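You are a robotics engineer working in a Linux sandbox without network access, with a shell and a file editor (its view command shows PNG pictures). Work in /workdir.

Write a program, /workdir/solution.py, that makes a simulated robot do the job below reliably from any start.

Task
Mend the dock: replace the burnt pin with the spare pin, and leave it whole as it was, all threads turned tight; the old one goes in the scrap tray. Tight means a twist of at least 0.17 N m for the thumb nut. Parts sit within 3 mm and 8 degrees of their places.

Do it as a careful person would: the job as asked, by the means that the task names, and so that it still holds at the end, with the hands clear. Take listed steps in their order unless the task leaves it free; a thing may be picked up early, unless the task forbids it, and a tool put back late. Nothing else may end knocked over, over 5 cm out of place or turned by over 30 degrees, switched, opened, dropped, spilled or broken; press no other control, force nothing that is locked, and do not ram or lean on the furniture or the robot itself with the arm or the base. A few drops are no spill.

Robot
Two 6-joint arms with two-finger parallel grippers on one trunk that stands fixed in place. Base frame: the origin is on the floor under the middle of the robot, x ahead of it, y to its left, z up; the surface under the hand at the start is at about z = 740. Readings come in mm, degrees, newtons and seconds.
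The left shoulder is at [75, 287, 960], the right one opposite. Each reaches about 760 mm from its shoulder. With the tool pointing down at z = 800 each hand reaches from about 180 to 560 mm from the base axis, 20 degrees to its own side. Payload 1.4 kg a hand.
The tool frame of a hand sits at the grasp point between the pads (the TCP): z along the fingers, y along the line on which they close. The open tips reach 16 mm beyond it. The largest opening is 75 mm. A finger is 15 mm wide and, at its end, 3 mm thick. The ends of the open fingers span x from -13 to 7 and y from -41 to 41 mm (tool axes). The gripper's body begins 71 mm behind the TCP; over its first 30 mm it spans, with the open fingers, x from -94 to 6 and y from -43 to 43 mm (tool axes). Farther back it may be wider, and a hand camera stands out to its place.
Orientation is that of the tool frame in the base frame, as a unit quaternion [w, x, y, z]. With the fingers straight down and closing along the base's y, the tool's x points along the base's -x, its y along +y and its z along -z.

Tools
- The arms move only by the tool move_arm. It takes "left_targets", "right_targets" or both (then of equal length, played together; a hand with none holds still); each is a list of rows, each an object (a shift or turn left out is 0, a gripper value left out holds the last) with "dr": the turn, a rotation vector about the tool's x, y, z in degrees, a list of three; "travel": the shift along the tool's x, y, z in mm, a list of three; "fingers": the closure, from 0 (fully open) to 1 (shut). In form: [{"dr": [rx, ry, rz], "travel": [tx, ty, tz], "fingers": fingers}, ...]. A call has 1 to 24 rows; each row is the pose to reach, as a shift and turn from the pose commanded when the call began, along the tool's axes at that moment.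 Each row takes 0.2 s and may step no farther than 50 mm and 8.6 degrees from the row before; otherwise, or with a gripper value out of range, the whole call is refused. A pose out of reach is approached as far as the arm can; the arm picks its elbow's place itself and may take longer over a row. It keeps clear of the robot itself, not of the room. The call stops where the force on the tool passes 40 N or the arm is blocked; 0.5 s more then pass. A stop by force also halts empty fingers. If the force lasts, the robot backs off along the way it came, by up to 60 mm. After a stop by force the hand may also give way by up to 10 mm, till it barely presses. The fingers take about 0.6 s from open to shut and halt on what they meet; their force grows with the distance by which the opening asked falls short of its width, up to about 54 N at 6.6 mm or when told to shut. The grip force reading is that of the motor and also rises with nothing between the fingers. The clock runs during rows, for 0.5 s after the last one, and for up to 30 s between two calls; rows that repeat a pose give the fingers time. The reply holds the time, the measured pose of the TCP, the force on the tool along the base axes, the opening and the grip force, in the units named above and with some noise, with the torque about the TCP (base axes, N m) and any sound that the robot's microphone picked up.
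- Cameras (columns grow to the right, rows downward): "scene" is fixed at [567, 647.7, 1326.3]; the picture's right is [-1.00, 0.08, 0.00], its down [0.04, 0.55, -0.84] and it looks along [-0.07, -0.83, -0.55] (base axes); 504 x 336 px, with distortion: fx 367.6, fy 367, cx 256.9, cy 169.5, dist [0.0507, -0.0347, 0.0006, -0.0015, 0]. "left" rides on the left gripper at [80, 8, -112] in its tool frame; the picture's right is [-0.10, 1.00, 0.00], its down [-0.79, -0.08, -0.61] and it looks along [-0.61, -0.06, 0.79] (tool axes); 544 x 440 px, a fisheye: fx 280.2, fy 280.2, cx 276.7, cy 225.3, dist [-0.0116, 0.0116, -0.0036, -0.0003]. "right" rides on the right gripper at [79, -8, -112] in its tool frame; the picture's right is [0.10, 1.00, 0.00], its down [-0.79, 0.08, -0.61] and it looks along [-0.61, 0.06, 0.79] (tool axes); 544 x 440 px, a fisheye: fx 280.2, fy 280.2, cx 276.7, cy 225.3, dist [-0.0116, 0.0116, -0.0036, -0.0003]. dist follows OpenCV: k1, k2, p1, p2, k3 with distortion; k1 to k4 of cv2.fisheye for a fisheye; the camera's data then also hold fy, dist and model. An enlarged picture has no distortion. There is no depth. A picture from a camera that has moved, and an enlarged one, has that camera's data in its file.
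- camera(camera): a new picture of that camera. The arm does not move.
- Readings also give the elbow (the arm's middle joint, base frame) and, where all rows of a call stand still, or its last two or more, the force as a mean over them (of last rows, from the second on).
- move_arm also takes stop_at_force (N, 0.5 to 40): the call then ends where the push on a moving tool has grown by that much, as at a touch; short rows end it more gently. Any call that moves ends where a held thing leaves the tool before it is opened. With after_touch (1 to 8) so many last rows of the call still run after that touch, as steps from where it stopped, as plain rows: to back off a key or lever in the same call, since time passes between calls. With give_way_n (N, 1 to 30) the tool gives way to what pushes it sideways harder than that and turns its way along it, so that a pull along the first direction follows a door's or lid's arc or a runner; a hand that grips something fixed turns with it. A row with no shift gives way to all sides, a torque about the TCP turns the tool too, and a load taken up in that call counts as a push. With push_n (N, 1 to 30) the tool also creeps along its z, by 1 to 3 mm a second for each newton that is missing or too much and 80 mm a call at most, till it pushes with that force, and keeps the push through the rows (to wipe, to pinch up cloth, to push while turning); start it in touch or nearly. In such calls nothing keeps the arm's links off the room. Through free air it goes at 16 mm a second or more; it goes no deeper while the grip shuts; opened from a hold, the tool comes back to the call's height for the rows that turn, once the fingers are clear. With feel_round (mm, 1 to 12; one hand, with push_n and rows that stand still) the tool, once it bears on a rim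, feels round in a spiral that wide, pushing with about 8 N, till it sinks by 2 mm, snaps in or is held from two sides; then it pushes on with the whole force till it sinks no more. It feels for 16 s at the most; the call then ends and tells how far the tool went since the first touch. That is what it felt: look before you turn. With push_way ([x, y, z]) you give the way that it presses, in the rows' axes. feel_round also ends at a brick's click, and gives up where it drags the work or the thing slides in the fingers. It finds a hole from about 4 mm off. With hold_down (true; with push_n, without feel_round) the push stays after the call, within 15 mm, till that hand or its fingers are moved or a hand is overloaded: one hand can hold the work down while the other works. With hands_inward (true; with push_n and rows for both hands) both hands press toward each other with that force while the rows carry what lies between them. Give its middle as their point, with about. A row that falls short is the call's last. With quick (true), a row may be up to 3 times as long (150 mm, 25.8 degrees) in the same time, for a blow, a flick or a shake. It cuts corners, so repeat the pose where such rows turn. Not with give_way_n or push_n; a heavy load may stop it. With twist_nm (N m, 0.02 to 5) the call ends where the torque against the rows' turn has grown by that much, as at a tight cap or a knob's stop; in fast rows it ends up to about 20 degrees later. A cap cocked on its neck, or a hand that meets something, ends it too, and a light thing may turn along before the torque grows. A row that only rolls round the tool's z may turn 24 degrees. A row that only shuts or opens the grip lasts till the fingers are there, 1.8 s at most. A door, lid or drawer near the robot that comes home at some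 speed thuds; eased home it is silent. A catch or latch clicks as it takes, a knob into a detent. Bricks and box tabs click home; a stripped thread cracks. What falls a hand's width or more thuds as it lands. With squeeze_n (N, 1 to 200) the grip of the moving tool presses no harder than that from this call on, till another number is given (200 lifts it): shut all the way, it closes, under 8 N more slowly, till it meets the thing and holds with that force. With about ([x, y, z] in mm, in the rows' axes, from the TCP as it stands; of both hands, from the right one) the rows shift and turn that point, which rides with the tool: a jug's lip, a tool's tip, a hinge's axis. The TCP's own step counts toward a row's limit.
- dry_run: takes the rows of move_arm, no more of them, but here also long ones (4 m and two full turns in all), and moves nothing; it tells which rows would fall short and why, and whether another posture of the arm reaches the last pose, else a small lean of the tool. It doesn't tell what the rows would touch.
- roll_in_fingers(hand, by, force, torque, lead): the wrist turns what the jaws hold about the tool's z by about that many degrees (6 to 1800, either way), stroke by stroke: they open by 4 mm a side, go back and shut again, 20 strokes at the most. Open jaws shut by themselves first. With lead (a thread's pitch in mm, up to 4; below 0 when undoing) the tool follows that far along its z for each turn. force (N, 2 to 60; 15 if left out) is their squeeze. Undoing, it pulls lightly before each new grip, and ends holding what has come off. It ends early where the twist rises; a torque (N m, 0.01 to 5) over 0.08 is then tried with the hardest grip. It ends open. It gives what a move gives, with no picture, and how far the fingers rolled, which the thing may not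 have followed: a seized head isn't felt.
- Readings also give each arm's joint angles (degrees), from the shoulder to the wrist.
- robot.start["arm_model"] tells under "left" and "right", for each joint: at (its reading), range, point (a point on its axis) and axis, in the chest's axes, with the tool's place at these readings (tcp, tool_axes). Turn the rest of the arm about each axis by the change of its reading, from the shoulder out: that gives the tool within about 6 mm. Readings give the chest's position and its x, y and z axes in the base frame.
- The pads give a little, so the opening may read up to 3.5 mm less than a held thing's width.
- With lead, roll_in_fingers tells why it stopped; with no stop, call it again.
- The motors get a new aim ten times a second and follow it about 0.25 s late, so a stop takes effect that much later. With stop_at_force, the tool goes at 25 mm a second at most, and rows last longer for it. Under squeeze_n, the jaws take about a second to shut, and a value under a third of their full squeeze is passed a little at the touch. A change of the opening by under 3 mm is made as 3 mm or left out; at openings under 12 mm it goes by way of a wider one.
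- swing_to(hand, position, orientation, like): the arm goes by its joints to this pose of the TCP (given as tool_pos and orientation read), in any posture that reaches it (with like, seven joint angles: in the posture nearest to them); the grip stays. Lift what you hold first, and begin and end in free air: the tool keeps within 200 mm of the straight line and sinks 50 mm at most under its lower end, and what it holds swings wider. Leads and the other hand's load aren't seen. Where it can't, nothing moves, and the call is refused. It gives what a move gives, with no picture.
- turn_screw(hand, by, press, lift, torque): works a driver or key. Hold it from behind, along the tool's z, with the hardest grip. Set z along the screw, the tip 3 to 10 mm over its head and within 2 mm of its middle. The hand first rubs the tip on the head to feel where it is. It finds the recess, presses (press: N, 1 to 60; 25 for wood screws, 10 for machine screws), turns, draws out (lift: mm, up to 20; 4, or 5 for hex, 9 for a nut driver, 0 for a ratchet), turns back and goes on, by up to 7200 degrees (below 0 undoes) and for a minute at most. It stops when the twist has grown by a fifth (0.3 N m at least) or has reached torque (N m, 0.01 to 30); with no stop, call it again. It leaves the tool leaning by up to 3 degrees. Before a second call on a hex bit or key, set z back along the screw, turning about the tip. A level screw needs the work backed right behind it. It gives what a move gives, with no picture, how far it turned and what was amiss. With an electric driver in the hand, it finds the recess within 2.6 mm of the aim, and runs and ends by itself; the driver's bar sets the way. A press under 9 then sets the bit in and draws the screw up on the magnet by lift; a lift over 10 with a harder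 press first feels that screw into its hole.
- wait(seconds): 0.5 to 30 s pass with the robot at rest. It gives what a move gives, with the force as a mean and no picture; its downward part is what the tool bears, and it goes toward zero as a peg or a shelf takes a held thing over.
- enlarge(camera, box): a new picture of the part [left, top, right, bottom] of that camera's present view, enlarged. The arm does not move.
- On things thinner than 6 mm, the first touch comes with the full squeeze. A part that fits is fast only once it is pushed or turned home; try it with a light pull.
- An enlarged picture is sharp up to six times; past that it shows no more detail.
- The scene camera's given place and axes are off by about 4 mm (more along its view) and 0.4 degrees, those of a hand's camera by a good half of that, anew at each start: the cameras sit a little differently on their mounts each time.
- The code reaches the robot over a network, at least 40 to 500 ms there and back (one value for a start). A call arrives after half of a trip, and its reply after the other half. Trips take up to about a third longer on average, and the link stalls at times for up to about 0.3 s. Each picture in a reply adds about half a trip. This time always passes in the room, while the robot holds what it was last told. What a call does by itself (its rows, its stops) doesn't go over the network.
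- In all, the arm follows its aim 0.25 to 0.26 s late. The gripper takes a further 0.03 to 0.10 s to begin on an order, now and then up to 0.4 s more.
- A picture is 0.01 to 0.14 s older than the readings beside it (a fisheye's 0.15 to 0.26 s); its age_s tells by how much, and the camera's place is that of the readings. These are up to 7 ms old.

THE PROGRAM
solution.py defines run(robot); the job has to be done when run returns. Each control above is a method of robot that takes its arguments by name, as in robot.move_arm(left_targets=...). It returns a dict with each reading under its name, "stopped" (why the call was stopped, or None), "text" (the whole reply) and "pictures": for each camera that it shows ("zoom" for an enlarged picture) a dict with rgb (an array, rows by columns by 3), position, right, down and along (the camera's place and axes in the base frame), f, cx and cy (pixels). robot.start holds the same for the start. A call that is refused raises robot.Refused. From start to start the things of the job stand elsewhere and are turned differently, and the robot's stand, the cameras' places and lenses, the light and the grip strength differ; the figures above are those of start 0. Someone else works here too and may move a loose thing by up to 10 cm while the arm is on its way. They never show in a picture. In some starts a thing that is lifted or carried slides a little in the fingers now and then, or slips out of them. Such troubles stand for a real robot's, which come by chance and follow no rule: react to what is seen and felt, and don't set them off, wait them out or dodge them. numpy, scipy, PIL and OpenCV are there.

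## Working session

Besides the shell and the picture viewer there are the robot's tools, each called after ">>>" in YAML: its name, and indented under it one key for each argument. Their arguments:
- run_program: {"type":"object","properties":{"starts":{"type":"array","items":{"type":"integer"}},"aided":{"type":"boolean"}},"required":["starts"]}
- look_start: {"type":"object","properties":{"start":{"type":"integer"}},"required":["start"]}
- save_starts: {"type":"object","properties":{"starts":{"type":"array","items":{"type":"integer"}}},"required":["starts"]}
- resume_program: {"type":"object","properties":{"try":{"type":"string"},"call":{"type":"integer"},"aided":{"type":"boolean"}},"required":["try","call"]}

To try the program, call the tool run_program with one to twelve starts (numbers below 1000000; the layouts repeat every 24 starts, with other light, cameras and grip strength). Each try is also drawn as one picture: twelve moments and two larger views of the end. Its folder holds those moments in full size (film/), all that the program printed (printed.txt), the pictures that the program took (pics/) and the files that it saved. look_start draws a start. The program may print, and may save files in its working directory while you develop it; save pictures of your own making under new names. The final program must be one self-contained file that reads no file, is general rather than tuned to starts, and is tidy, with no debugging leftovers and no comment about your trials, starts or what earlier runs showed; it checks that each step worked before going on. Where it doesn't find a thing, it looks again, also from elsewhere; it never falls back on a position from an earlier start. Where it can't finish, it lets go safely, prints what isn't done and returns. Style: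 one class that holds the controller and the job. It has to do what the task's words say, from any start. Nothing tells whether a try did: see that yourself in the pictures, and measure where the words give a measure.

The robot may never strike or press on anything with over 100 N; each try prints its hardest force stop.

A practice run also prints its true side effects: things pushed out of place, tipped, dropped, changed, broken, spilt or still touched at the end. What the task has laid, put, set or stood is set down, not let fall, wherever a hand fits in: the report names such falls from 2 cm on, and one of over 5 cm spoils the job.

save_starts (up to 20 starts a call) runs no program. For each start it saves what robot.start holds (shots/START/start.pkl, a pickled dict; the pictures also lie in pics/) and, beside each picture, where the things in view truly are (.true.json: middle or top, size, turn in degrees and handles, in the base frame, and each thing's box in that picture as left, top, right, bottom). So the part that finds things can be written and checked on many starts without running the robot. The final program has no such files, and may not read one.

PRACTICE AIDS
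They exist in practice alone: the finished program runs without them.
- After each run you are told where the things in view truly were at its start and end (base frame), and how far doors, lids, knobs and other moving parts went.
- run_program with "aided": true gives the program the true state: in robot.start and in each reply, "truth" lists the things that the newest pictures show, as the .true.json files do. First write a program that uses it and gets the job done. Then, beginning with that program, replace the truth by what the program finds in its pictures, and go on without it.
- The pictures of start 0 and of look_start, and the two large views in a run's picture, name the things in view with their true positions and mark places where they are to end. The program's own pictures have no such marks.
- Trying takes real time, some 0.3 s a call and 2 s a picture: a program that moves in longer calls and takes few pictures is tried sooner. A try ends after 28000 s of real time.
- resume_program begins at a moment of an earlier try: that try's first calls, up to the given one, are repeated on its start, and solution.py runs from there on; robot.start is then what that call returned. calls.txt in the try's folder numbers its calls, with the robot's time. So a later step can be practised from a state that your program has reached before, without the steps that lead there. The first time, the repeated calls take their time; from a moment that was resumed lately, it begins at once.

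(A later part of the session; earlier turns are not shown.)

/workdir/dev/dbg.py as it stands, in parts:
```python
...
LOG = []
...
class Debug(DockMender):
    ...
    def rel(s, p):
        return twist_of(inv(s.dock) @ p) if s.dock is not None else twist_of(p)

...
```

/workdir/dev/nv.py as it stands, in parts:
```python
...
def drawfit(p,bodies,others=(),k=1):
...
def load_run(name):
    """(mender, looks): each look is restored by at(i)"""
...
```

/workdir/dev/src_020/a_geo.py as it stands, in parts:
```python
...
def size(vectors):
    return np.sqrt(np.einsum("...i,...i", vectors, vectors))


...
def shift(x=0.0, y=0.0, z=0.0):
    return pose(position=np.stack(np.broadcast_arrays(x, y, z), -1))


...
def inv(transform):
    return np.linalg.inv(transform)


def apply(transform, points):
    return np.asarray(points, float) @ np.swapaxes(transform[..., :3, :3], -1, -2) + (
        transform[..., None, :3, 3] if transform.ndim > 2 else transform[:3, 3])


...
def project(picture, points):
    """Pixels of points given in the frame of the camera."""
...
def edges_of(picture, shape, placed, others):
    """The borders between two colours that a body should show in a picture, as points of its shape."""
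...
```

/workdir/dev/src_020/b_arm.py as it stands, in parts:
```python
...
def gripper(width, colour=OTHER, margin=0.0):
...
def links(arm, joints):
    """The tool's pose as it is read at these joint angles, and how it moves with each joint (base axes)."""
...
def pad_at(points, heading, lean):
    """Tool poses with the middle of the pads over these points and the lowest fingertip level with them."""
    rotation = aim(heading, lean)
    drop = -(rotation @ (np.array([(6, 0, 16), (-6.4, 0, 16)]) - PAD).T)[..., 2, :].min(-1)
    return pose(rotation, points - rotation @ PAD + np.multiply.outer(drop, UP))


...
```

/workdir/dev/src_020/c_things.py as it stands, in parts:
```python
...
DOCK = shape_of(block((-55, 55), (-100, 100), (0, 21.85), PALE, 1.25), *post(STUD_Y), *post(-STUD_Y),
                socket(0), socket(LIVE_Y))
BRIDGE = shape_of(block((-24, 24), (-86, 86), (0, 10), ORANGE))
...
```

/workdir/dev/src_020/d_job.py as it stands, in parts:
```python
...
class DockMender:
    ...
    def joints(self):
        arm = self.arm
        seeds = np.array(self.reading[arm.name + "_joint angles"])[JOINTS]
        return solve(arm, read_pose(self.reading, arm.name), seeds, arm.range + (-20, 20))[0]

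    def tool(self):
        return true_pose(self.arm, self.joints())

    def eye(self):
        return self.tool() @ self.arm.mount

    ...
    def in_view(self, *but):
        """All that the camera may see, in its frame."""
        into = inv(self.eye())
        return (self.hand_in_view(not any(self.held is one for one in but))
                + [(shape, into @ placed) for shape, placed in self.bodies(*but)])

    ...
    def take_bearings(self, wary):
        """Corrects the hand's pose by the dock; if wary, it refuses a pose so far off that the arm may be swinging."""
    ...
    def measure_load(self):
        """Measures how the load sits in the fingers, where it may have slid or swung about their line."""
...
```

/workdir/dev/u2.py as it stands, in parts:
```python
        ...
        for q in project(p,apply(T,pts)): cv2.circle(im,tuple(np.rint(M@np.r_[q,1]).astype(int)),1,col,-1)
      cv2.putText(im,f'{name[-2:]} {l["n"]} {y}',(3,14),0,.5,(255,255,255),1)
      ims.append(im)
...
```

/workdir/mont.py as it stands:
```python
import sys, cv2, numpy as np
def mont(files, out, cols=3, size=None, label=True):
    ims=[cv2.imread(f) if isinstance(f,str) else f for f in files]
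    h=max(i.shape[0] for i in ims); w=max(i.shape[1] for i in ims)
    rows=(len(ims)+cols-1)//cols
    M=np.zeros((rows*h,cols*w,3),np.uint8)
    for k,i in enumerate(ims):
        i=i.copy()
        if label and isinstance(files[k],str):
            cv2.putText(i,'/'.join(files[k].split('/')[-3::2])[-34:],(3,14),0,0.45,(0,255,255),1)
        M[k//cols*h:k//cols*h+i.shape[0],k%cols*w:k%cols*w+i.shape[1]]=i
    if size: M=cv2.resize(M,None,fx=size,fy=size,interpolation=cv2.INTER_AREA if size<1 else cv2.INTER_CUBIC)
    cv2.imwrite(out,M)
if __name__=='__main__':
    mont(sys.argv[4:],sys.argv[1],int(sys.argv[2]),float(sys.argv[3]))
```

View /tmp/a.png

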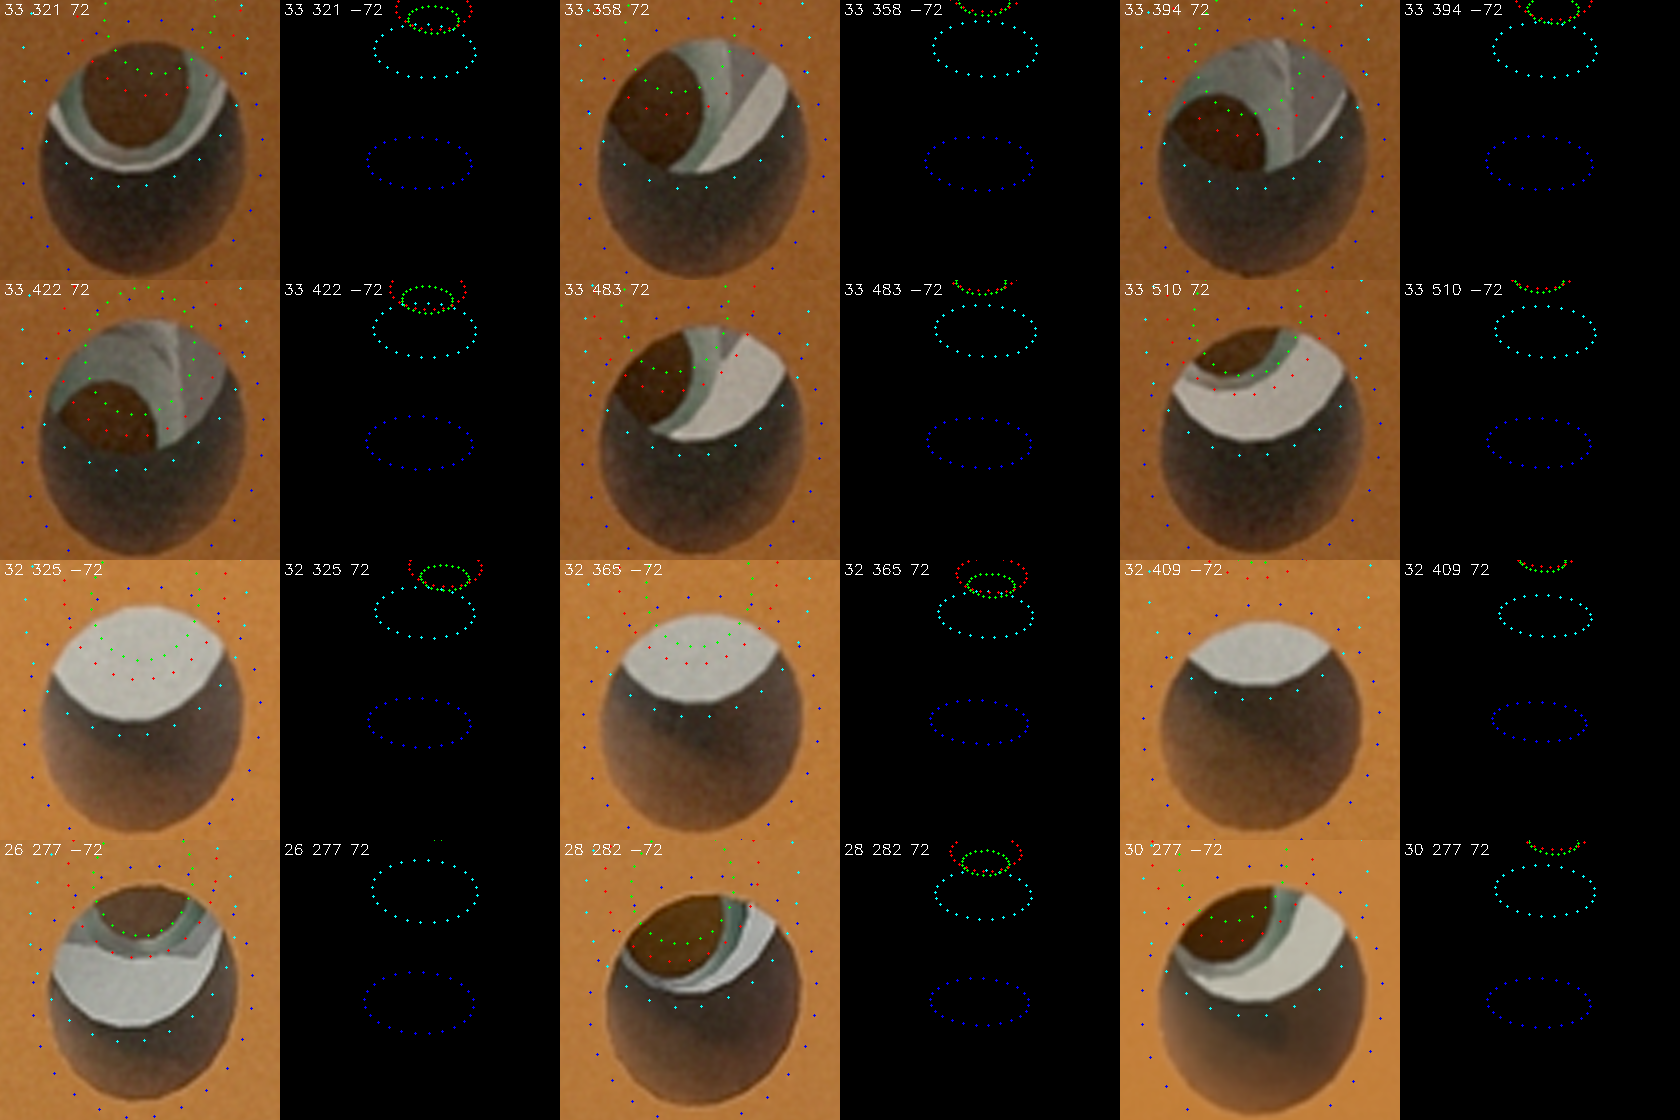

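```bash
cd /workdir/dev; export OMP_NUM_THREADS=1; cat > u3.py <<'E'
from nv import *
import nv,sys
ims=[]
for spec in sys.argv[1:]:
  name,ns=spec.split(':')
  m,L,at=load_run(name)
  m.say=lambda *a:None
  for n in map(int,ns.split(',')):
    l=at(n); P=m.pictures; m.pictures=P[:1]; m.take_bearings(False); m.pictures=P
    if m.held: m.measure_load()
    m.take_bearings(False)
    f=nv.LOG[-1][1]
    print(name,l['n'],len(P),m.rel(m.tool()@m.hold),np.sqrt(np.diag(f.covariance)))
    into=inv(m.eye()); D,B=into@m.dock,inv(m.arm.mount)@m.hold
    y=min((72,-72),key=lambda y:size(apply(D,(0,y,82))))
    p=min(P[1:],key=lambda p:size(project(p,apply(B,(0,y,8)))-p.centre))
    im=drawfit(p,[(DOCK,D)],[b for b in m.in_view() if b[0] is not DOCK],1)
    print(im.shape,p.focal)
    im=im[:int(im.shape[0]*.55)]
    im=cv2.resize(im,None,fx=840/im.shape[1],fy=840/im.shape[1])
    cv2.putText(im,f'{name[-2:]} {l["n"]} {y}',(3,14),0,.5,(255,255,255),1)
    ims.append(im)
mont(ims,'/tmp/a.png',2)
E
python3 u3.py 020_start33:323,396,512 020_start32:327,367 020_start26:279
```

```text
020_start33 321 3 [-0.69 -0.84 84.64  0.15 -0.37  0.14] [0.04 0.11 0.13 0.15 0.18 0.06]
(544, 544, 3) [645.8 645.8]
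020_start33 394 3 [-0.3   0.93 86.34 -0.01  0.07 -0.17] [0.04 0.12 0.12 0.14 0.19 0.06]
(544, 544, 3) [656.6 656.6]
020_start33 510 3 [ 0.4   0.94 86.92 -0.42 -0.05  0.24] [0.04 0.09 0.12 0.14 0.21 0.05]
(544, 544, 3) [643.6 643.6]
020_start32 325 3 [ 0.98 -0.47 85.25  0.36 -0.27 -0.4 ] [0.04 0.09 0.11 0.13 0.23 0.05]
(544, 544, 3) [637.3 637.3]
020_start32 365 3 [ 0.37 -1.3  85.92 -0.27  0.52 -0.04] [0.03 0.08 0.1  0.11 0.18 0.05]
(544, 544, 3) [616.4 616.4]
020_start26 277 3 [ 0.57  0.51 87.65  0.33 -0.14 -0.06] [0.04 0.06 0.14 0.15 0.19 0.03]
(544, 544, 3) [683.6 683.6]
```

View /tmp/a.png

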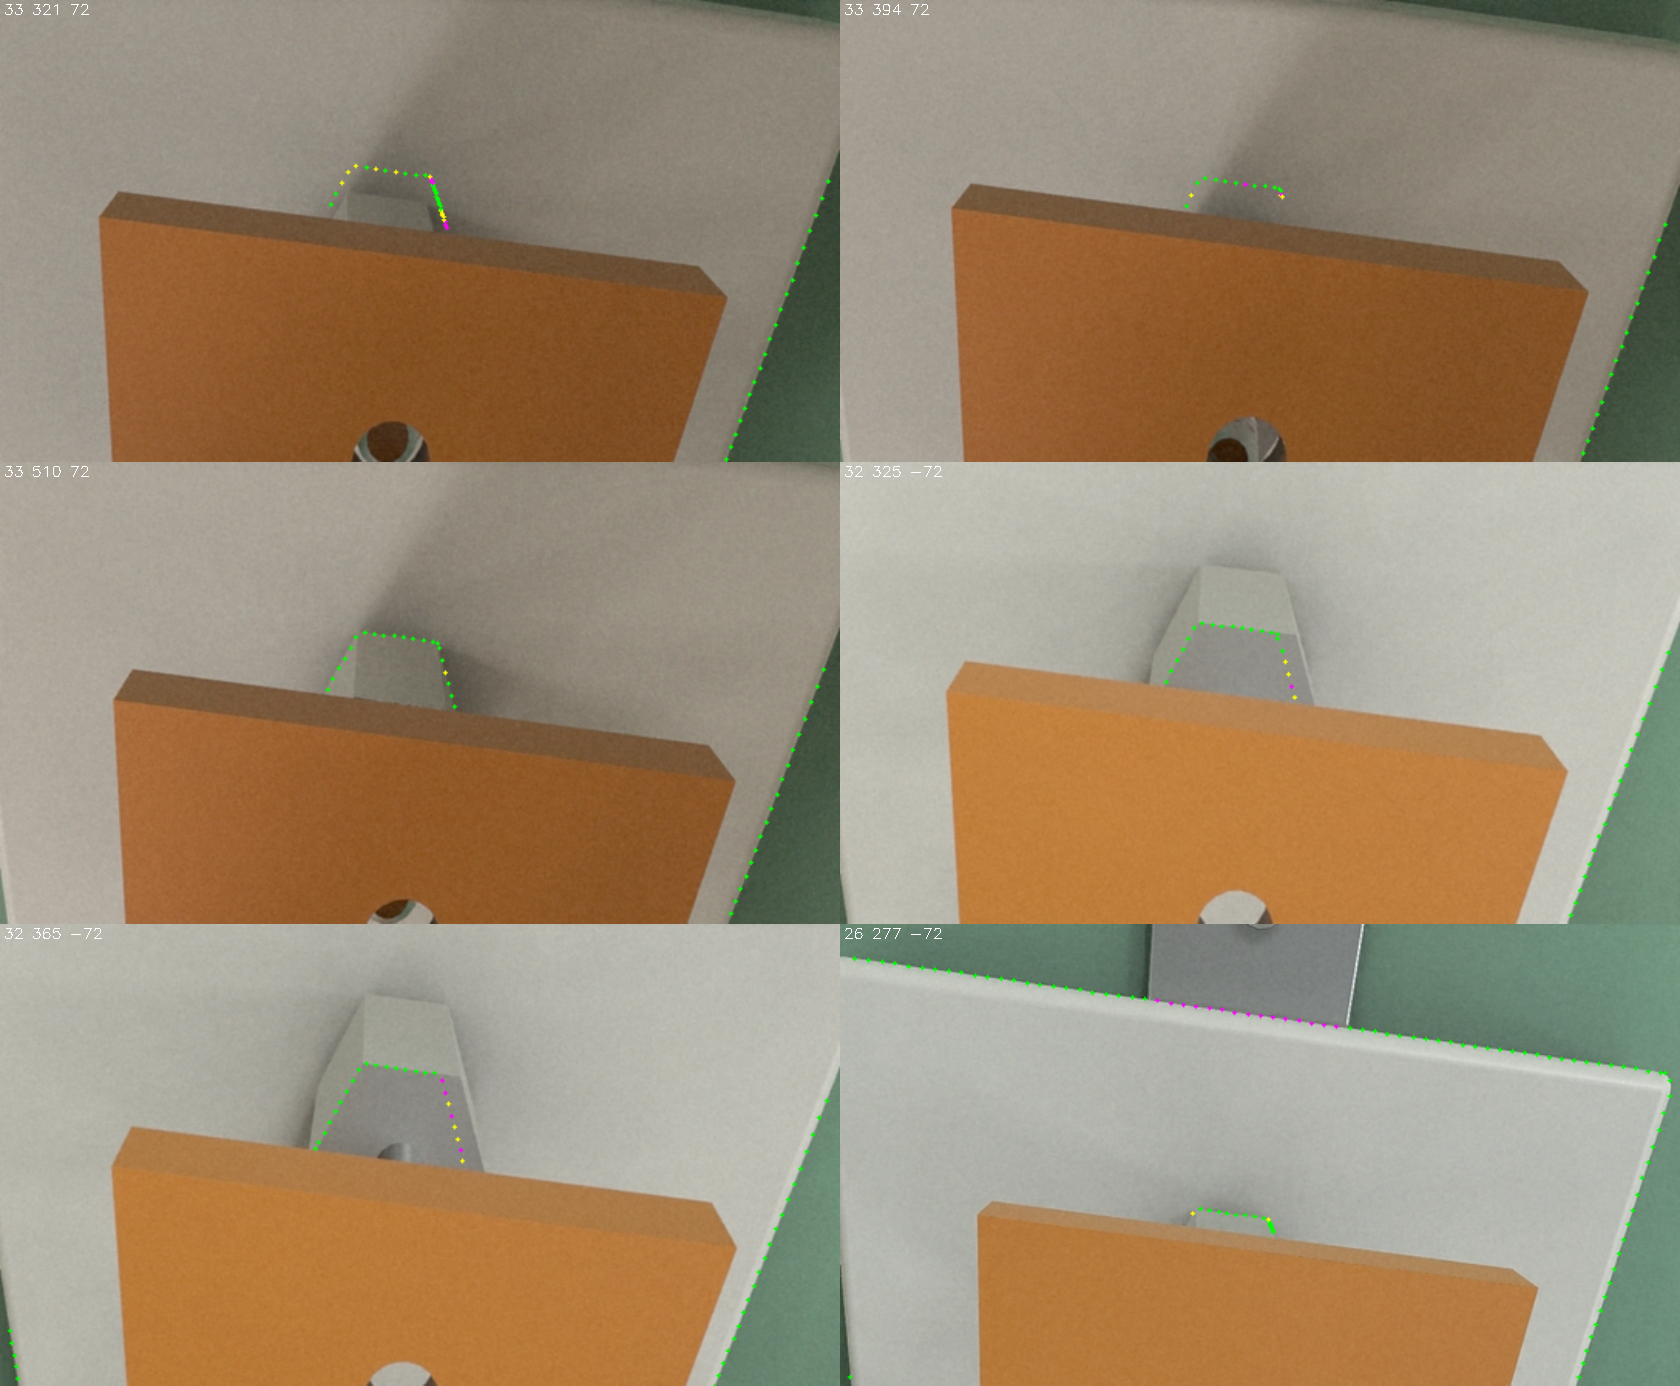

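```bash
cd /workdir/dev; export OMP_NUM_THREADS=1; grep -h "plan bridge.*to p\[ *-\?0\.\|plan ring.*to p\[.* 8[0-9]\.\|plan ring.*7[0-9]\.[0-9 ]\] h" ../runs/020_*/printed.txt ../runs/016_*/printed.txt| grep from | cut -c1-170; cat > u4.py <<'E'
from nv import *
import nv,sys
m,L,at=load_run('020_start33')
m.say=lambda *a:None
at(323); P=m.pictures[0]
for mount in (m.arms[0].mount,m.arms[1].mount):
  for z in (86,106):
    print('z',z)
    for lean in (-7.5,0,7.5,15,22.5,30,37.5,45):
        row=[]
        for off in (-15,0,15,30,45,60):
            tool=pad_at(np.array([0,off,z+2.]),-90,lean)
            into=inv(tool@mount)
            others=[(gripper(48,margin=1.2),inv(mount)),(BRIDGE,into@shift(z=z))]
            e=edges_of(P,DOCK,into,others)
            end=(np.abs(e.along[:,0])>.9)&(np.abs(e.points[:,1])>95)
            row.append('%3d/%3d'%(end.sum(),len(end)))
        print('%5.1f'%lean,*row)
E
python3 u4.py
```

```text
 257   505  812 r plan bridge right final cost 1.6 w48 from p[-188.6   20.9   18.9] h88 l7 to p[ 0.  -2.4 72.6] h88 l8 tilt 0 0.6s
 296   569  920 r plan ring right final cost 0.1 w7 from p[-158.6  208.    26.5] h58 l15 to p[-45.1  22.   88.5] h58 l15 tilt 0 1.0s
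 262   555  904 r plan bridge right final cost 1.3 w48 from p[-195.4   32.8   19.5] h86 l15 to p[-0.  -3.6 73. ] h86 l15 tilt 0 0.5s
 304   640 1054 r plan ring right final cost 0.1 w7 from p[-150.4  226.1   26.7] h56 l15 to p[-45.1  22.   88.5] h56 l15 tilt 0 0.9s
 248   518  821 r plan bridge right final cost 0.4 w48 from p[-82.5 236.9  23.5] h85 l15 to p[-0.  -3.4 73. ] h85 l15 tilt 0 0.5s
 295   618 1008 r plan ring right final cost 0.3 w7 from p[-133.  -229.1   25.2] h-35 l7 to p[-27.  -42.1  88.1] h-35 l8 tilt 0 0.8s
 296   645  996 r plan bridge right final cost 0.7 w48 from p[-183.3   99.4   20.9] h-268 l15 to p[-0.  -3.6 73. ] h-268 l15 tilt 0 0.5s
 425   943 1513 r plan ring right final cost 0.8 w7 from p[-214.9  -95.5   24.3] h62 l7 to p[-44.4  23.   88.2] h62 l7 tilt 0 0.9s
 292   568  918 r plan bridge right final cost 1.2 w48 from p[ -64.7 -231.4   21. ] h-89 l15 to p[ 0.   3.6 73. ] h-89 l15 tilt 0 0.3s
 301   584  948 r plan bridge right final cost 1.3 w48 from p[-141.7 -237.7   19.9] h-88 l15 to p[ 0.   3.4 73.1] h-89 l14 tilt 0 0.4s
 454   959 1557 r plan bridge right final cost 1.2 w48 from p[ -64.  -231.9   21. ] h-89 l15 to p[ 0.   3.6 73. ] h-89 l15 tilt 0 0.6s
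 529  1126 1730 r plan ring right final cost 0.1 w7 from p[-164.8  188.7   25.2] h61 l15 to p[-45.1  21.9  88.5] h61 l15 tilt 0 1.1s
 260   500  812 r plan bridge right final cost 1.2 w48 from p[ -79.7 -235.1   20.2] h-88 l15 to p[ 0.   3.7 73. ] h-88 l15 tilt 0 0.4s
 296   560  916 r plan ring right final cost 0.1 w7 from p[-135.1  226.7   24.9] h32 l7 to p[-27.   42.2  88.1] h32 l7 tilt 0 0.9s
 288   494  602 r plan bridge right final cost 0.8 from p[-126.8 -130.6   20. ] h90 l15 to p[ 0.  -3.6 73. ] h90 l15 0.8s
 322   537  660 r plan ring right final cost 0.0 from p[-167.1  127.4   25.1] h30 l15 to p[ 22.  -45.   88.5] h30 l15 1.6s
 368   594  735 r plan ring right final cost 0.0 from p[ 10.2 -49.5  89.8] h15 l15 to p[  9.7 -49.2  88.6] h15 l14 1.5s
 298   509  624 r plan bridge right final cost 0.4 from p[-187.7  107.3   21.3] h-268 l7 to p[-0.  -2.3 72.6] h-268 l8 0.8s
 377   606  758 r plan ring right final cost 0.2 from p[-105.6 -226.    24.5] h17 l7 to p[ 10.7 -48.9  88.1] h17 l8 1.2s
 259   455  555 r plan bridge right final cost 0.4 from p[-65.9 239.2  22.1] h-269 l15 to p[ 0.  -3.5 73. ] h-269 l15 0.6s
 294   499  611 r plan ring right final cost 0.2 from p[-108.1 -226.    24.9] h16 l15 to p[  9.5 -49.2  88.5] h16 l15 0.8s
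z 86
 -7.5   9/ 83   9/ 75  29/ 86  26/ 75  25/ 79  24/ 79
  0.0   2/ 81  27/ 99  29/ 93  28/ 97  28/100  24/ 95
  7.5   0/ 83   7/ 85  28/113  27/118  28/116  27/105
 15.0   0/ 89   0/ 91  11/119  26/133  27/122  26/117
 22.5   2/ 68   0/ 93   0/100  27/127  25/125  24/128
 30.0   3/ 52   2/ 91   0/114   6/127  26/148  25/141
 37.5   1/ 57   1/ 99   1/130   1/142  13/153  25/160
 45.0   0/ 46   0/ 93   0/126   0/148   5/166  27/186
z 106
 -7.5   6/ 76   6/ 67  24/ 78  26/ 72  25/ 77  23/ 83
  0.0   1/ 77  25/ 93  25/ 85  26/ 94  24/103  24/ 93
  7.5   0/ 80   6/ 83  25/112  24/122  23/116  23/113
 15.0   1/ 43   0/ 61   7/ 93  24/120  24/121  23/121
 22.5   3/ 44   1/ 77   0/101   9/119  24/136  23/133
 30.0   1/ 43   1/ 79   1/111   1/124  13/142  23/150
 37.5   0/ 13   0/ 58   0/ 98   0/123   1/137  24/173
 45.0   0/ 36   0/ 79   0/118   0/162  21/191  24/193
z 86
 -7.5   8/ 83   9/ 74  29/ 86  25/ 74  25/ 79  24/ 78
  0.0   1/ 79  28/100  29/ 92  29/ 95  28/ 99  24/ 94
  7.5   0/ 83   6/ 85  28/114  27/115  28/116  27/105
 15.0   0/ 88   0/ 91  11/119  26/133  27/123  26/119
 22.5   1/ 94   0/117   0/124  26/145  25/136  24/133
 30.0   3/ 52   2/ 90   0/113   5/123  26/145  24/139
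 37.5   1/ 55   1/ 98   1/129   1/140  12/149  25/160
 45.0   0/ 47   0/ 91   0/124   0/147   5/163  26/184
z 106
 -7.5   6/ 75   7/ 68  26/ 79  27/ 72  23/ 72  22/ 81
  0.0   1/ 76  25/ 93  24/ 84  26/ 94  24/104  24/ 93
  7.5   0/ 79   5/ 81  25/110  25/121  24/117  24/111
 15.0   1/ 42   0/ 61   6/ 91  24/120  23/119  23/120
 22.5   3/ 44   1/ 76   0/ 99   9/119  24/133  23/133
 30.0   1/ 42   1/ 78   1/111   1/124  12/141  23/150
 37.5   0/ 14   0/ 58   0/ 96   0/121   1/136  24/171
 45.0   0/ 36   0/ 78   0/118   0/161  20/188  22/192
```

```bash
cd /workdir/runs; awk '$1>=560 && $1<=640 {p=1} $1>640 && $1<2000 {p=0} p' 020_start32/printed.txt | cut -c1-330 | head -60; echo ....; awk '$1>=84 && $1<=112 {p=1} $1>112 && $1<2000 {p=0} p' 020_start32/printed.txt | cut -c1-250 | head -40
```

```text
 563  1212 1776 r   lower ok 4 z [4.1 3.7 1.3 1.4] miss [-0.1  0.6  1.4 -0.  -0.   0.1] lead [2.8 0.  2.2] F[0.5 0.3 0.2] T[-0.01, -0.02, 0.01] w23.4
 566  1214 1781 r   load ['0.91/152'] [-0.  0.  0. -0.  0.  0.] at [  0.5  70.4  84.6  -0.   -0.  -15.1]
 571  1224 1789 r   lower ok 5 z [ 1.6 -2.3  2.9  0.2 -0. ] miss [-0.2  0.  -0.  -0.2  0.1 -0.3] lead [1.3 1.  1.6] F[ 1.8  0.8 -0.5] T[-0.01, 0.01, -0.02] w23.4
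 574  1226 1794 r   load ['0.92/156'] [ 0.  0.  0. -0. -0.  0.] at [  0.2  71.6  85.9   0.2   0.  -14.8]
 578  1234 1799 r   press -> 3.6 z [-4.5 -5.3 -7.6] miss [-0.7 -0.8 -7.6 -0.3  0.3 -0. ] F[-0.4 -0.5  2.3] T[0.0, 0.06, 0.0] w23.4
   !! stopped in row 1 (right hand): the force on the tool changed by as much as was asked; the commanded pose now lies on the row's line, as far along as the tool got | right joints allow a turn about the tool's z of: [110.0, -120.0] stopped in row 1 (right hand): the force on the tool changed by as much as was asked; the comma
 580  1252 1817 r   feel -3.9 stopped in row 1 (right hand): the force on the tool changed by as much as was asked; the commanded pose now lies on the row's line, as far along as the tool got F[ 0.1  1.  -2.7] T[0.05, -0.04, -0.01] w23.4
 581  1253 1818 r   press -> -0.4 z [-3.6] miss [-0.2 -0.4 -3.6 -0.2  0.5  0.7] F[2.1 0.3 2. ] T[-0.02, 0.16, 0.01] w23.4
 581  1253 1818 r   insert True [  0.5  72.4  75.6   0.2  -0.4 -15.7]
 586  1260 1826 r   measure second thumb nut 0.85/186 [ -0.   72.2  76.3  -0.    0.3 -15.7] by [-0.5 -0.3  0.7]
 586  1260 1826 r ===== put on and tighten the second thumb nut
 586  1260 1827 r strokes right 28 [-30.8 109.2]
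 586  1260 1827 r travel p[  1.8  66.9 139.7] h-251 l28 q [ 32  71  15  82  61 -74]
 589  1268 1832 r   dock 1 0.93/356 REFUSED [0. 0. 0. 0. 0. 0.] [ 7.5  2.3  4.7 -0.4  0.2 -0.1]
 591  1270 1836 r   dock 1 0.94/361 ok [-8.  -3.5 -4.2  0.5 -0.2  0.1] 
   !! stopped in row 3 (right hand): the arm was blocked (hand on something outside); the commanded pose is now the measured one | right hand out of reach, approached as far as the arm can: row 3 (row 3: the arm can't take that pose from this posture; short by 6.0 mm and 0.0 degrees) right joints allow a turn about the tool's z 
Beginning anew: the arm was stopped.
 595  1277 1842 r ===== put on and tighten the second thumb nut
 595  1277 1843 r strokes left 22 [-100.4   39.6]
 595  1277 1843 r travel p[-217.3 -366.7  250. ] h-25 l10 q [-28  -8 109  65  88  -3]
   !! None | right hand out of reach, approached as far as the arm can: row 1 (row 1: the arm can't take that pose from this posture; short by 7.0 mm and 0.0 degrees) right joints allow a turn about the tool's z of: [0.0, -40.0] stops so far: 1
Beginning anew: the arm was stopped on its way.
 596  1279 1845 r ===== put on and tighten the second thumb nut
 596  1279 1846 r strokes left 22 [-100.4   39.6]
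 596  1279 1846 r travel p[-217.3 -366.7  250. ] h-25 l10 q [-28  -8 109  65  88  -3]
   !! stopped in row 1 (right hand): the arm was blocked (hand on something outside); the commanded pose is now the measured one | right hand out of reach, approached as far as the arm can: row 1 (row 1: the arm can't take that pose from this posture; short by 17.0 mm and 0.0 degrees) right joints allow a turn about the tool's z
Beginning anew: the arm was stopped on its way.
 597  1281 1848 r ===== put on and tighten the second thumb nut
 597  1281 1849 r strokes left 22 [-100.4   39.6]
 597  1281 1849 r travel p[-217.3 -366.7  250. ] h-25 l10 q [-28  -8 109  65  88  -3]
   !! None | right hand out of reach, approached as far as the arm can: row 3 (row 3: the arm can't take that pose from this posture; short by 17.0 mm and 2.0 degrees) right joints allow a turn about the tool's z of: [0.0, 0.0] stops so far: 2
Beginning anew: the arm was stopped on its way.
 598  1283 1852 r ===== put on and tighten the second thumb nut
 598  1283 1852 r strokes left 22 [-100.4   39.6]
 598  1283 1853 r travel p[-217.3 -366.7  250. ] h-25 l10 q [-28  -8 109  65  88  -3]
   !! None | right hand out of reach, approached as far as the arm can: row 1 (row 1: the arm can't take that pose from this posture; short by 18.0 mm and 0.0 degrees) right joints allow a turn about the tool's z of: [0.0, 0.0] stops so far: 2
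Beginning anew: the arm was stopped on its way.
 599  1285 1854 r ===== put on and tighten the second thumb nut
 599  1285 1855 r strokes left 22 [-100.4   39.6]
 599  1285 1855 r travel p[-217.3 -366.7  250. ] h-25 l10 q [-28  -8 109  65  88  -3]
   !! None | right hand out of reach, approached as far as the arm can: row 1 (row 1: the arm can't take that pose from this posture; short by 17.0 mm and 0.0 degrees) right joints allow a turn about the tool's z of: [0.0, 0.0] stops so far: 2
Beginning anew: the arm was stopped on its way.
 600  1287 1857 r ===== put on and tighten the second thumb nut
 600  1287 1857 r strokes left 22 [-100.4   39.6]
 600  1287 1857 r travel p[-217.3 -366.7  250. ] h-25 l10 q [-28  -8 109  65  88  -3]
   !! None | right hand out of reach, approached as far as the arm can: row 1 (row 1: the arm can't take that pose from this posture; short by 17.0 mm and 0.0 degrees) right joints allow a turn about the tool's z of: [0.0, 0.0] stops so far: 2
Beginning anew: the arm was stopped on its way.
 601  1289 1859 r ===== put on and tighten the second thumb nut
 601  1289 1860 r strokes left 22 [-100.4   39.6]
 601  1289 1860 r travel p[-217.3 -366.7  250. ] h-25 l10 q [-28  -8 109  65  88  -3]
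   !! None | right hand out of reach, approached as far as the arm can: row 1 (row 1: joint 4 at its end (1 is at the shoulder); short by 16.0 mm and 0.0 degrees) right joints allow a turn about the tool's z of: [0.0, 0.0] stops so far: 2
Beginning anew: the arm was stopped on its way.
 602  1290 1861 r ===== put on and tighten the second thumb nut
 602  1290 1862 r strokes left 22 [-100.4   39.6]
 602  1290 1862 r travel p[-217.3 -366.7  250. ] h-25 l10 q [-28  -8 109  65  88  -3]
   !! None | right hand out of reach, approached as far as the arm can: row 1 (row 1: joint 4 at its end (1 is at the shoulder); short by 18.0 mm and 0.0 degrees) right joints allow a turn about the tool's z of: [0.0, 0.0] stops so far: 2
Beginning anew: the arm was stopped on its way.
 603  1292 1863 r ===== put on and tighten the second thumb nut
 603  1292 1864 r strokes left 22 [-100.4   39.6]
 603  1292 1864 r travel p[-217.3 -366.7  250. ] h-25 l10 q [-28  -8 109  65  88  -3]
....
  87   208  355 r   measure first thumb nut 0.73/171 [-106.1  -19.9    0.4    0.2   -0.1   -0.1] by [-0.3  0.9  1. ]
  87   208  355 r ===== take off the second thumb nut
  87   208  355 r strokes right 28 [-30.9 109.1]
  87   208  355 r travel p[ -4.7  75.  133.4] h-31 l28 q [ 42  66  26  76 115  71]
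  90   218  366 r   dock 1 0.93/343 ok [-6.5 -7.3 -4.7 -0.3  0.  -0.1] 
  95   226  377 r   lower BLOCKED 4 z [  8.4   6.   19.3 -17.1] miss [-13.6 -12.8 -17.1  -3.8   4.1   0. ] lead [ 0.   1.7 13.5] F[1.6 1.8 1.7] T[-0.01, 0.05, 0.0] w38.2
  99   233  386 r   dock 1 0.95/320 ok [-2.2 -0.1 -1.2  0.1  0.1  0. ] 
 100   233  390 r   measure second thumb nut 0.88/100 [ 0.4 71.8 69.8 -0.1 -0.  -0. ] by [ 0.4 -0.2 -0.2]
 100   233  391 r plan second thumb nut right final cost 1.3 w24 from p[ -1.2  66.2 102.2] h77 l30 to p[-109.7   57.    32.3] h32 l30 tilt 0 0.9s
 100   233  391 r travel p[ -1.2  66.2 136.2] h77 l30 q [ 33  49  59  44  69 -39]
 103   241  400 r   dock 1 0.98/240 ok [ 3.1  3.7  2.2  0.2 -0.   0.2] 
 104   241  404 r   measure second thumb nut 0.87/170 [-0.  71.9 70.  -0.1 -0.  -0. ] by [-0.4  0.1  0.2]
```

```bash
cd /workdir/runs; grep -h "travel\|strokes" 020_*/printed.txt 016_*/printed.txt | grep -o "q \[.*\]" | tr -d 'q[]' | awk '{print $3}' | sort -n | uniq -c | head -30; grep -h "strokes" 020_*/printed.txt | cut -c1-100 | head -60
```

```text
      1 15
      2 26
      1 27
      1 28
      1 29
      1 30
      1 33
      2 36
      1 37
      1 40
      1 41
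      1 42
      2 45
      3 46
      4 47
      7 48
      6 49
      2 51
      9 52
      3 53
      6 54
      2 55
      9 56
      5 57
      3 58
      9 59
      6 60
      5 61
      4 62
      3 63
  29    63  121 r strokes right 11 [-101.1  118.9]
  86   190  324 r strokes right 11 [-84.6 135.4]
 395   725 1182 r strokes right 11 [-101.7  118.3]
 465   873 1417 r strokes right 11 [-84.7 135.3]
  29    64  130 r strokes right 11 [-96.8 123.2]
  86   194  341 r strokes right 22 [-42.7  97.3]
 387   771 1274 r strokes right 11 [-98.1 131.9]
 461   926 1517 r strokes right 22 [-42.7  97.3]
  30    68  133 r strokes right 11 [-110.5  109.5]
  87   202  347 r strokes right 11 [-93.5 136.5]
 362   733 1201 r strokes right 11 [-111.6  118.4]
 435   887 1434 r strokes right 11 [-93.6 136.4]
  29    70  136 r strokes right 11 [-85.6 134.4]
  87   208  355 r strokes right 28 [-30.9 109.1]
 118   268  433 r strokes left 22 [-100.4   39.6]
 505  1071 1648 r strokes right 11 [-85.2 134.8]
 586  1260 1827 r strokes right 28 [-30.8 109.2]
 595  1277 1843 r strokes left 22 [-100.4   39.6]
 596  1279 1846 r strokes left 22 [-100.4   39.6]
 597  1281 1849 r strokes left 22 [-100.4   39.6]
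 598  1283 1852 r strokes left 22 [-100.4   39.6]
 599  1285 1855 r strokes left 22 [-100.4   39.6]
 600  1287 1857 r strokes left 22 [-100.4   39.6]
 601  1289 1860 r strokes left 22 [-100.4   39.6]
 602  1290 1862 r strokes left 22 [-100.4   39.6]
 603  1292 1864 r strokes left 22 [-100.4   39.6]
 604  1294 1866 r strokes left 22 [-100.4   39.6]
 605  1296 1869 r strokes left 22 [-100.4   39.6]
 606  1298 1870 r strokes left 22 [-100.4   39.6]
 607  1300 1872 r strokes left 22 [-100.4   39.6]
 608  1302 1874 r strokes left 22 [-100.4   39.6]
 609  1303 1877 r strokes left 22 [-100.4   39.6]
 610  1305 1879 r strokes left 22 [-100.4   39.6]
 611  1307 1881 r strokes left 22 [-100.4   39.6]
 612  1309 1884 r strokes left 22 [-100.4   39.6]
  30    65  133 r strokes right 11 [-111.7  108.3]
  97   209  357 r strokes right 11 [-95.1 124.9]
 615  1243 1856 r strokes right 11 [-111.9  108.1]
 686  1389 2016 r strokes right 11 [-85.1 114.9]
  31    64  128 r strokes right 11 [-111.3  108.7]
  93   198  340 r strokes right 11 [-92.5 127.5]
 369   664 1091 r strokes right 11 [-111.4  108.6]
 446   823 1332 r strokes right 11 [-92.5 127.5]
```

```bash
cd /workdir/dev; export OMP_NUM_THREADS=1; grep -c "out of reach" ../runs/020_*/printed.txt ../runs/016_*/printed.txt; cat > u5.py <<'E'
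from nv import *
import nv,sys
m,L,at=load_run('020_start32')
at(591); a=m.arms[0]
print(a.range, a.state, a.lead)
q=np.array([32,71,15,82,61,-74.])
for e in range(-10,70,5):
    q[2]=e; t,J=links(a,q); print(e,np.linalg.svd(J*np.array([1,1,1,3,3,3])[:,None])[1].min().round(3),np.linalg.det(J).round(2))
for n in (90,99,589,591):
    l=at(n); print(n,m.reading['right_joint angles'],m.joints(),m.arm.lead,m.arm.state)
E
python3 u5.py; sed -n '88,100p;586,600p' ../runs/020_start32/calls.txt | cut -c1-200
```

```text
../runs/020_start26/printed.txt:0
../runs/020_start28/printed.txt:0
../runs/020_start30/printed.txt:0
../runs/020_start32/printed.txt:21
../runs/020_start33/printed.txt:0
../runs/020_start55/printed.txt:0
../runs/016_start25/printed.txt:0
../runs/016_start27/printed.txt:0
../runs/016_start29/printed.txt:0
../runs/016_start31/printed.txt:0
[[-148.  173.]
 [ -88.  118.]
 [   2.  175.]
 [ -88.   88.]
 [   2.  178.]
 [-118.  118.]] [ 2.04  0.56 -0.15  3.84  1.41  1.64 18.84 -3.44  0.48  0.5   0.29 -0.86 -0.22  0.06 -0.04] [ 0.79  0.48  1.63  0.16 -0.12 -0.  ]
-10 0.444 62.26
-5 0.348 50.57
0 0.253 37.91
5 0.16 24.5
10 0.068 10.59
15 0.023 -3.56
20 0.112 -17.7
25 0.2 -31.56
30 0.287 -44.87
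35 0.373 -57.4
40 0.458 -68.93
45 0.543 -79.25
50 0.626 -88.19
55 0.709 -95.63
60 0.792 -101.46
65 0.874 -105.64
90 [41.6, 67.2, 0.0, 23.7, 76.7, 115.3, 70.9] [ 41.54  67.21  23.73  76.62 115.19  70.78] [-0.05 -0.08 -2.83 -0.06 -0.01 -0.  ] [ 2.12 -0.25  0.68  3.61  1.47  1.69 21.07 -1.38 -1.33  0.41 -0.51 -0.99 -0.08 -0.18 -0.01]
99 [41.8, 65.4, 0.0, 21.3, 75.4, 115.1, 70.9] [ 41.76  65.49  21.22  75.4  115.12  70.83] [ 0.04  1.68  0.    0.22 -0.17  0.14] [ 2.02  0.73 -0.73  4.18  1.49  1.59 16.36 -4.41 -1.75 -2.59 -4.19 -2.87 -0.35 -0.03 -0.12]
589 [32.6, 68.2, 0.0, 26.3, 73.3, 61.7, -74.3] [ 32.66  67.96  26.79  72.99  61.74 -74.28] [ 0.79  0.48  1.63  0.16 -0.12 -0.  ] [ 2.04  0.56 -0.15  3.84  1.41  1.64 18.84 -3.44  0.48  0.86  0.5  -1.47 -0.39  0.11 -0.06]
591 [32.6, 68.2, 0.0, 26.3, 73.3, 61.7, -74.3] [ 32.66  68.03  26.67  73.04  61.74 -74.29] [ 0.79  0.48  1.63  0.16 -0.12 -0.  ] [ 2.04  0.56 -0.15  3.84  1.41  1.64 18.84 -3.44  0.48  0.5   0.29 -0.86 -0.22  0.06 -0.04]
88 216.3 s move_arm
89 218.1 s wait
90 218.3 s camera
91 219.2 s enlarge
92 222.2 s move_arm
93 223.7 s move_arm
94 225.0 s move_arm
95 226.5 s move_arm
96 228.0 s move_arm
97 231.1 s move_arm
98 232.9 s wait
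99 233.2 s camera
100 234.1 s enlarge
586 1260.7 s enlarge
587 1266.1 s move_arm
588 1267.9 s wait
589 1268.2 s camera
590 1270.4 s wait
591 1270.7 s camera
592 1271.5 s enlarge
593 1274.4 s move_arm
594 1276.1 s move_arm
595 1277.4 s move_arm
596 1279.1 s move_arm
597 1280.7 s move_arm
598 1283.1 s move_arm
599 1284.9 s move_arm
600 1286.8 s move_arm
```

```bash
cd /workdir/runs; grep -n -B7 -A8 "Beginning anew" 020_start26/printed.txt | cut -c1-200; echo; grep -n -B5 -A12 "Beginning anew" 020_start55/printed.txt | cut -c1-200
```

```text
148- 325   610  986 r   insert True [ 0.2 -0.6 64.9  0.1 -0.   0.2]
149- 330   616  997 r   measure ring 0.97/384 [ 0.6 -0.5 64.1 -0.  -0.1  0.1] by [ 0.5  0.1 -0.8]
150- 330   616  997 r ===== put on and tighten the first thumb nut
151- 330   616  998 r plan first thumb nut right final cost 0.1 w24 from p[-111.7   42.8   33.3] h28 l15 to p[ -3.1 -73.8 108.5] h28 l15 tilt 0 0.8s
152- 330   616  998 r travel p[-111.7   42.8   67.3] h28 l15 q [ 31  28 109  25  89   3]
153- 334   622 1009 r   measure first thumb nut 0.73/164 [-108.5   44.8    0.7    0.1   -0.1   14.9] by [ 0.1  0.2 -0.2]
154- 338   630 1015 r   lower ok 4 z [-2.8  0.2  0.5  0.4] miss [-0.6  0.1  0.4 -0.1  0.1  0.1] lead [-1.7  0.1 -0.6] F[ 0.4 -0.6  0.4] T[-0.01, 0.0, 0.01] w41.7
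155:Beginning anew: the fingers missed the first thumb nut.
156- 341   634 1019 r ===== put on and tighten the first thumb nut
157- 341   634 1020 r plan first thumb nut right final cost 0.1 w24 from p[-111.6   43.    33.2] h28 l15 to p[ -3.1 -73.8 108.5] h28 l15 tilt 0 0.9s
158- 341   634 1020 r travel p[-111.6   43.    67.2] h28 l15 q [ 31  29 109  25  89   3]
159- 345   638 1029 r   measure first thumb nut 0.00/0 [-108.5   44.8    0.7    0.1   -0.1   14.9] by [ 0. -0.  0.]
160- 345   638 1029 r   LOSE first thumb nut [-108.5   44.8    0.7    0.1   -0.1   14.9] F[-0.3 -0.5  1.3] T[0.02, 0.03, -0.03] w41.7
161- 345   638 1030 r   ranked first thumb nut 39 [(0.57, [-133, 6, 9, 102, 1, -147]), (0.57, [-133, 12, 6, 95, 20, -135])]
162- 346   638 1033 r   measure first thumb nut 0.31/62 [-132.6    5.9    7.3    0.4  -67.8    0.6] by [ 0.3  0.2 -1.2]
163- 346   638 1034 r   measure first thumb nut 0.31/60 [-131.9   10.7    6.     8.7  -69.    12.6] by [ 0.8 -1.3 -0.5]
--
169- 347   638 1038 r   measure first thumb nut 0.10/8 [-52.2 -11.4  70.9 -12.  -70.1 -16.9] by [ 0.9 -0.1 -0.3]
170- 347   638 1038 r   measure first thumb nut 0.12/10 [-46.7   0.7  74.1  10.5 -91.   10.2] by [-0.6 -0.9 -0.7]
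171- 347   638 1039 r   ranked first thumb nut 89 [(0.45, [-21, -13, 44, -85, 25, 126]), (0.38, [-51, -6, 77, -119, -4, 125])]
172- 348   638 1042 r   measure first thumb nut 0.16/16 [-52.3  -7.1  79.5  -2.9 -87.4  -3.1] by [-1.2 -0.6  2.3]
173- 348   638 1043 r   measure first thumb nut 0.16/11 [-48.1  -7.7  66.8  -5.  -67.4  -7.4] by [-0.2  0.4  0.3]
174- 348   638 1043 r   measure first thumb nut 0.12/9 [-45.2 -12.4  62.5 -15.4 -64.3 -23.9] by [ 1.  -0.9  0.1]
175- 348   638 1044 r   ranked first thumb nut 80 [(0.26, [-37, -53, 69, -8, -178, -2]), (0.23, [-28, -61, 64, -8, 179, 3])]
176:Beginning anew: the first thumb nut is not where it was.
177- 348   638 1044 r ===== put on and tighten the first thumb nut
178- 348   638 1044 r travel p[-131.1   41.1  132.3] h29 l15 q [ 32  18 107  37  90   3]
179- 351   650 1051 r   ranked first thumb nut 39 [(0.61, [-152, 5, -1, 0, 0, 3]), (0.6, [-133, 13, 6, 91, 19, -131])]
180- 352   650 1053 r   measure first thumb nut 0.62/66 [-152.9    4.7   -0.4   -0.5    0.4    2.8] by [-1.  -0.   0.3]
181- 352   650 1053 r   measure first thumb nut 0.29/48 [-131.2   11.9    4.1   11.   -70.1   15.5] by [ 1.8 -1.  -2.3]
182- 352   650 1053 r   measure first thumb nut 0.28/47 [-131.2    6.     3.8   -0.3  -68.    -0.4] by [ 0.3  0.  -3. ]
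183- 352   650 1053 r   measure first thumb nut 0.19/33 [-137.6   -3.8   10.3  -19.1  -64.1  -29.4] by [-1.1  1.5  3.9]
184- 352   650 1053 r   measure first thumb nut 0.31/51 [-137.4   19.2    5.2   27.5  -64.4   40.6] by [-0.5  1.1 -1.3]

176- 334   614 1011 r   measure first thumb nut 0.24/42 [-95.2 121.7   7.7  36.4 -61.6  53.4] by [ 3.6  0.4 -0.9]
177- 334   614 1011 r   measure first thumb nut 0.30/52 [-90.7 115.5  10.8  22.  -67.2  31.6] by [-2.4 -6.2  9. ]
178- 334   614 1011 r   measure first thumb nut 0.31/82 [-115.8   97.6   10.9 -105.8  -35.  -106.7] by [-0.7  1.7  0.4]
179- 334   614 1011 r   measure first thumb nut 0.30/81 [-112.    99.8    4.3  -91.2  -33.3 -113. ] by [ 1.2  2.2 -0.5]
180- 334   614 1011 r   measure first thumb nut 0.25/44 [-88.6 113.8   9.1  16.7 -68.6  23.9] by [-2.2  2.7  2.5]
181:Beginning anew: the first thumb nut is not where it was.
182- 334   614 1011 r ===== put on and tighten the first thumb nut
183- 334   614 1012 r plan first thumb nut right final cost 0.1 w24 from p[-108.9  102.4   32.5] h25 l7 to p[ -2.3 -72.  108.1] h2 l7 tilt 0 0.8s
184- 334   614 1012 r travel p[-108.9  102.4   66.5] h25 l7 q [ 26  31 106  33  90   1]
185- 338   621 1021 r   measure first thumb nut 0.66/144 [-107.5  102.7    1.     0.2   -0.    -6.5] by [-0.7 -0.7  0.6]
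186- 347   635 1033 r   lower ok 9 z [-1.3 -0.5  1.4  0.1  5.7 -0.8  0.1  1.7 -0. ] miss [ 0.5  0.2 -0.   0.  -0.  -0.1] lead [-2.8  0.9 -1.4] F[0.  0.1 0.1] T[0.01, -0.01, 0.02] w42.1
187- 349   638 1037 r   rise 22 -> 21 True F[-0.2 -0.8 -0.5] T[0.02, -0.01, 0.04] w23.2
188- 349   638 1038 r travel p[ -2.3 -72.  138.1] h2 l7 q [-3 40 73 57 89 -4]
189- 352   644 1047 r   dock 1 0.93/316 ok [-0.4  2.5 -0.3  0.  -0.1  0.1] 
190- 353   644 1050 r   load ['0.83/108'] [ 0.3  0.   0.3 -0.1  0.2  0. ] at [  1.  -68.9 108.    0.   -0.3 -30. ]
191- 357   650 1058 r   lower ok 4 z [-0.2 -0.6 -0.3  1. ] miss [ 0.2 -0.1  1.   0.   0.2 -0.2] lead [-1.3 -0.1 -1.9] F[0.4 0.7 0.6] T[-0.01, 0.01, -0.05] w23.2
192- 360   652 1068 r   load ['0.85/105'] [ 0.  -0.  -0.   0.1  0.  -0. ] at [ -0.3 -72.1  84.7  -0.2  -0.2 -29.8]
193- 364   658 1078 r   press -> 0.1 z [-0.5 -3.9 -4.1] miss [-0.3 -0.1 -4.1 -0.  -0.  -0.1] F[1.3 0.7 2.7] T[-0.22, 0.2, -0.04] w23.2
```

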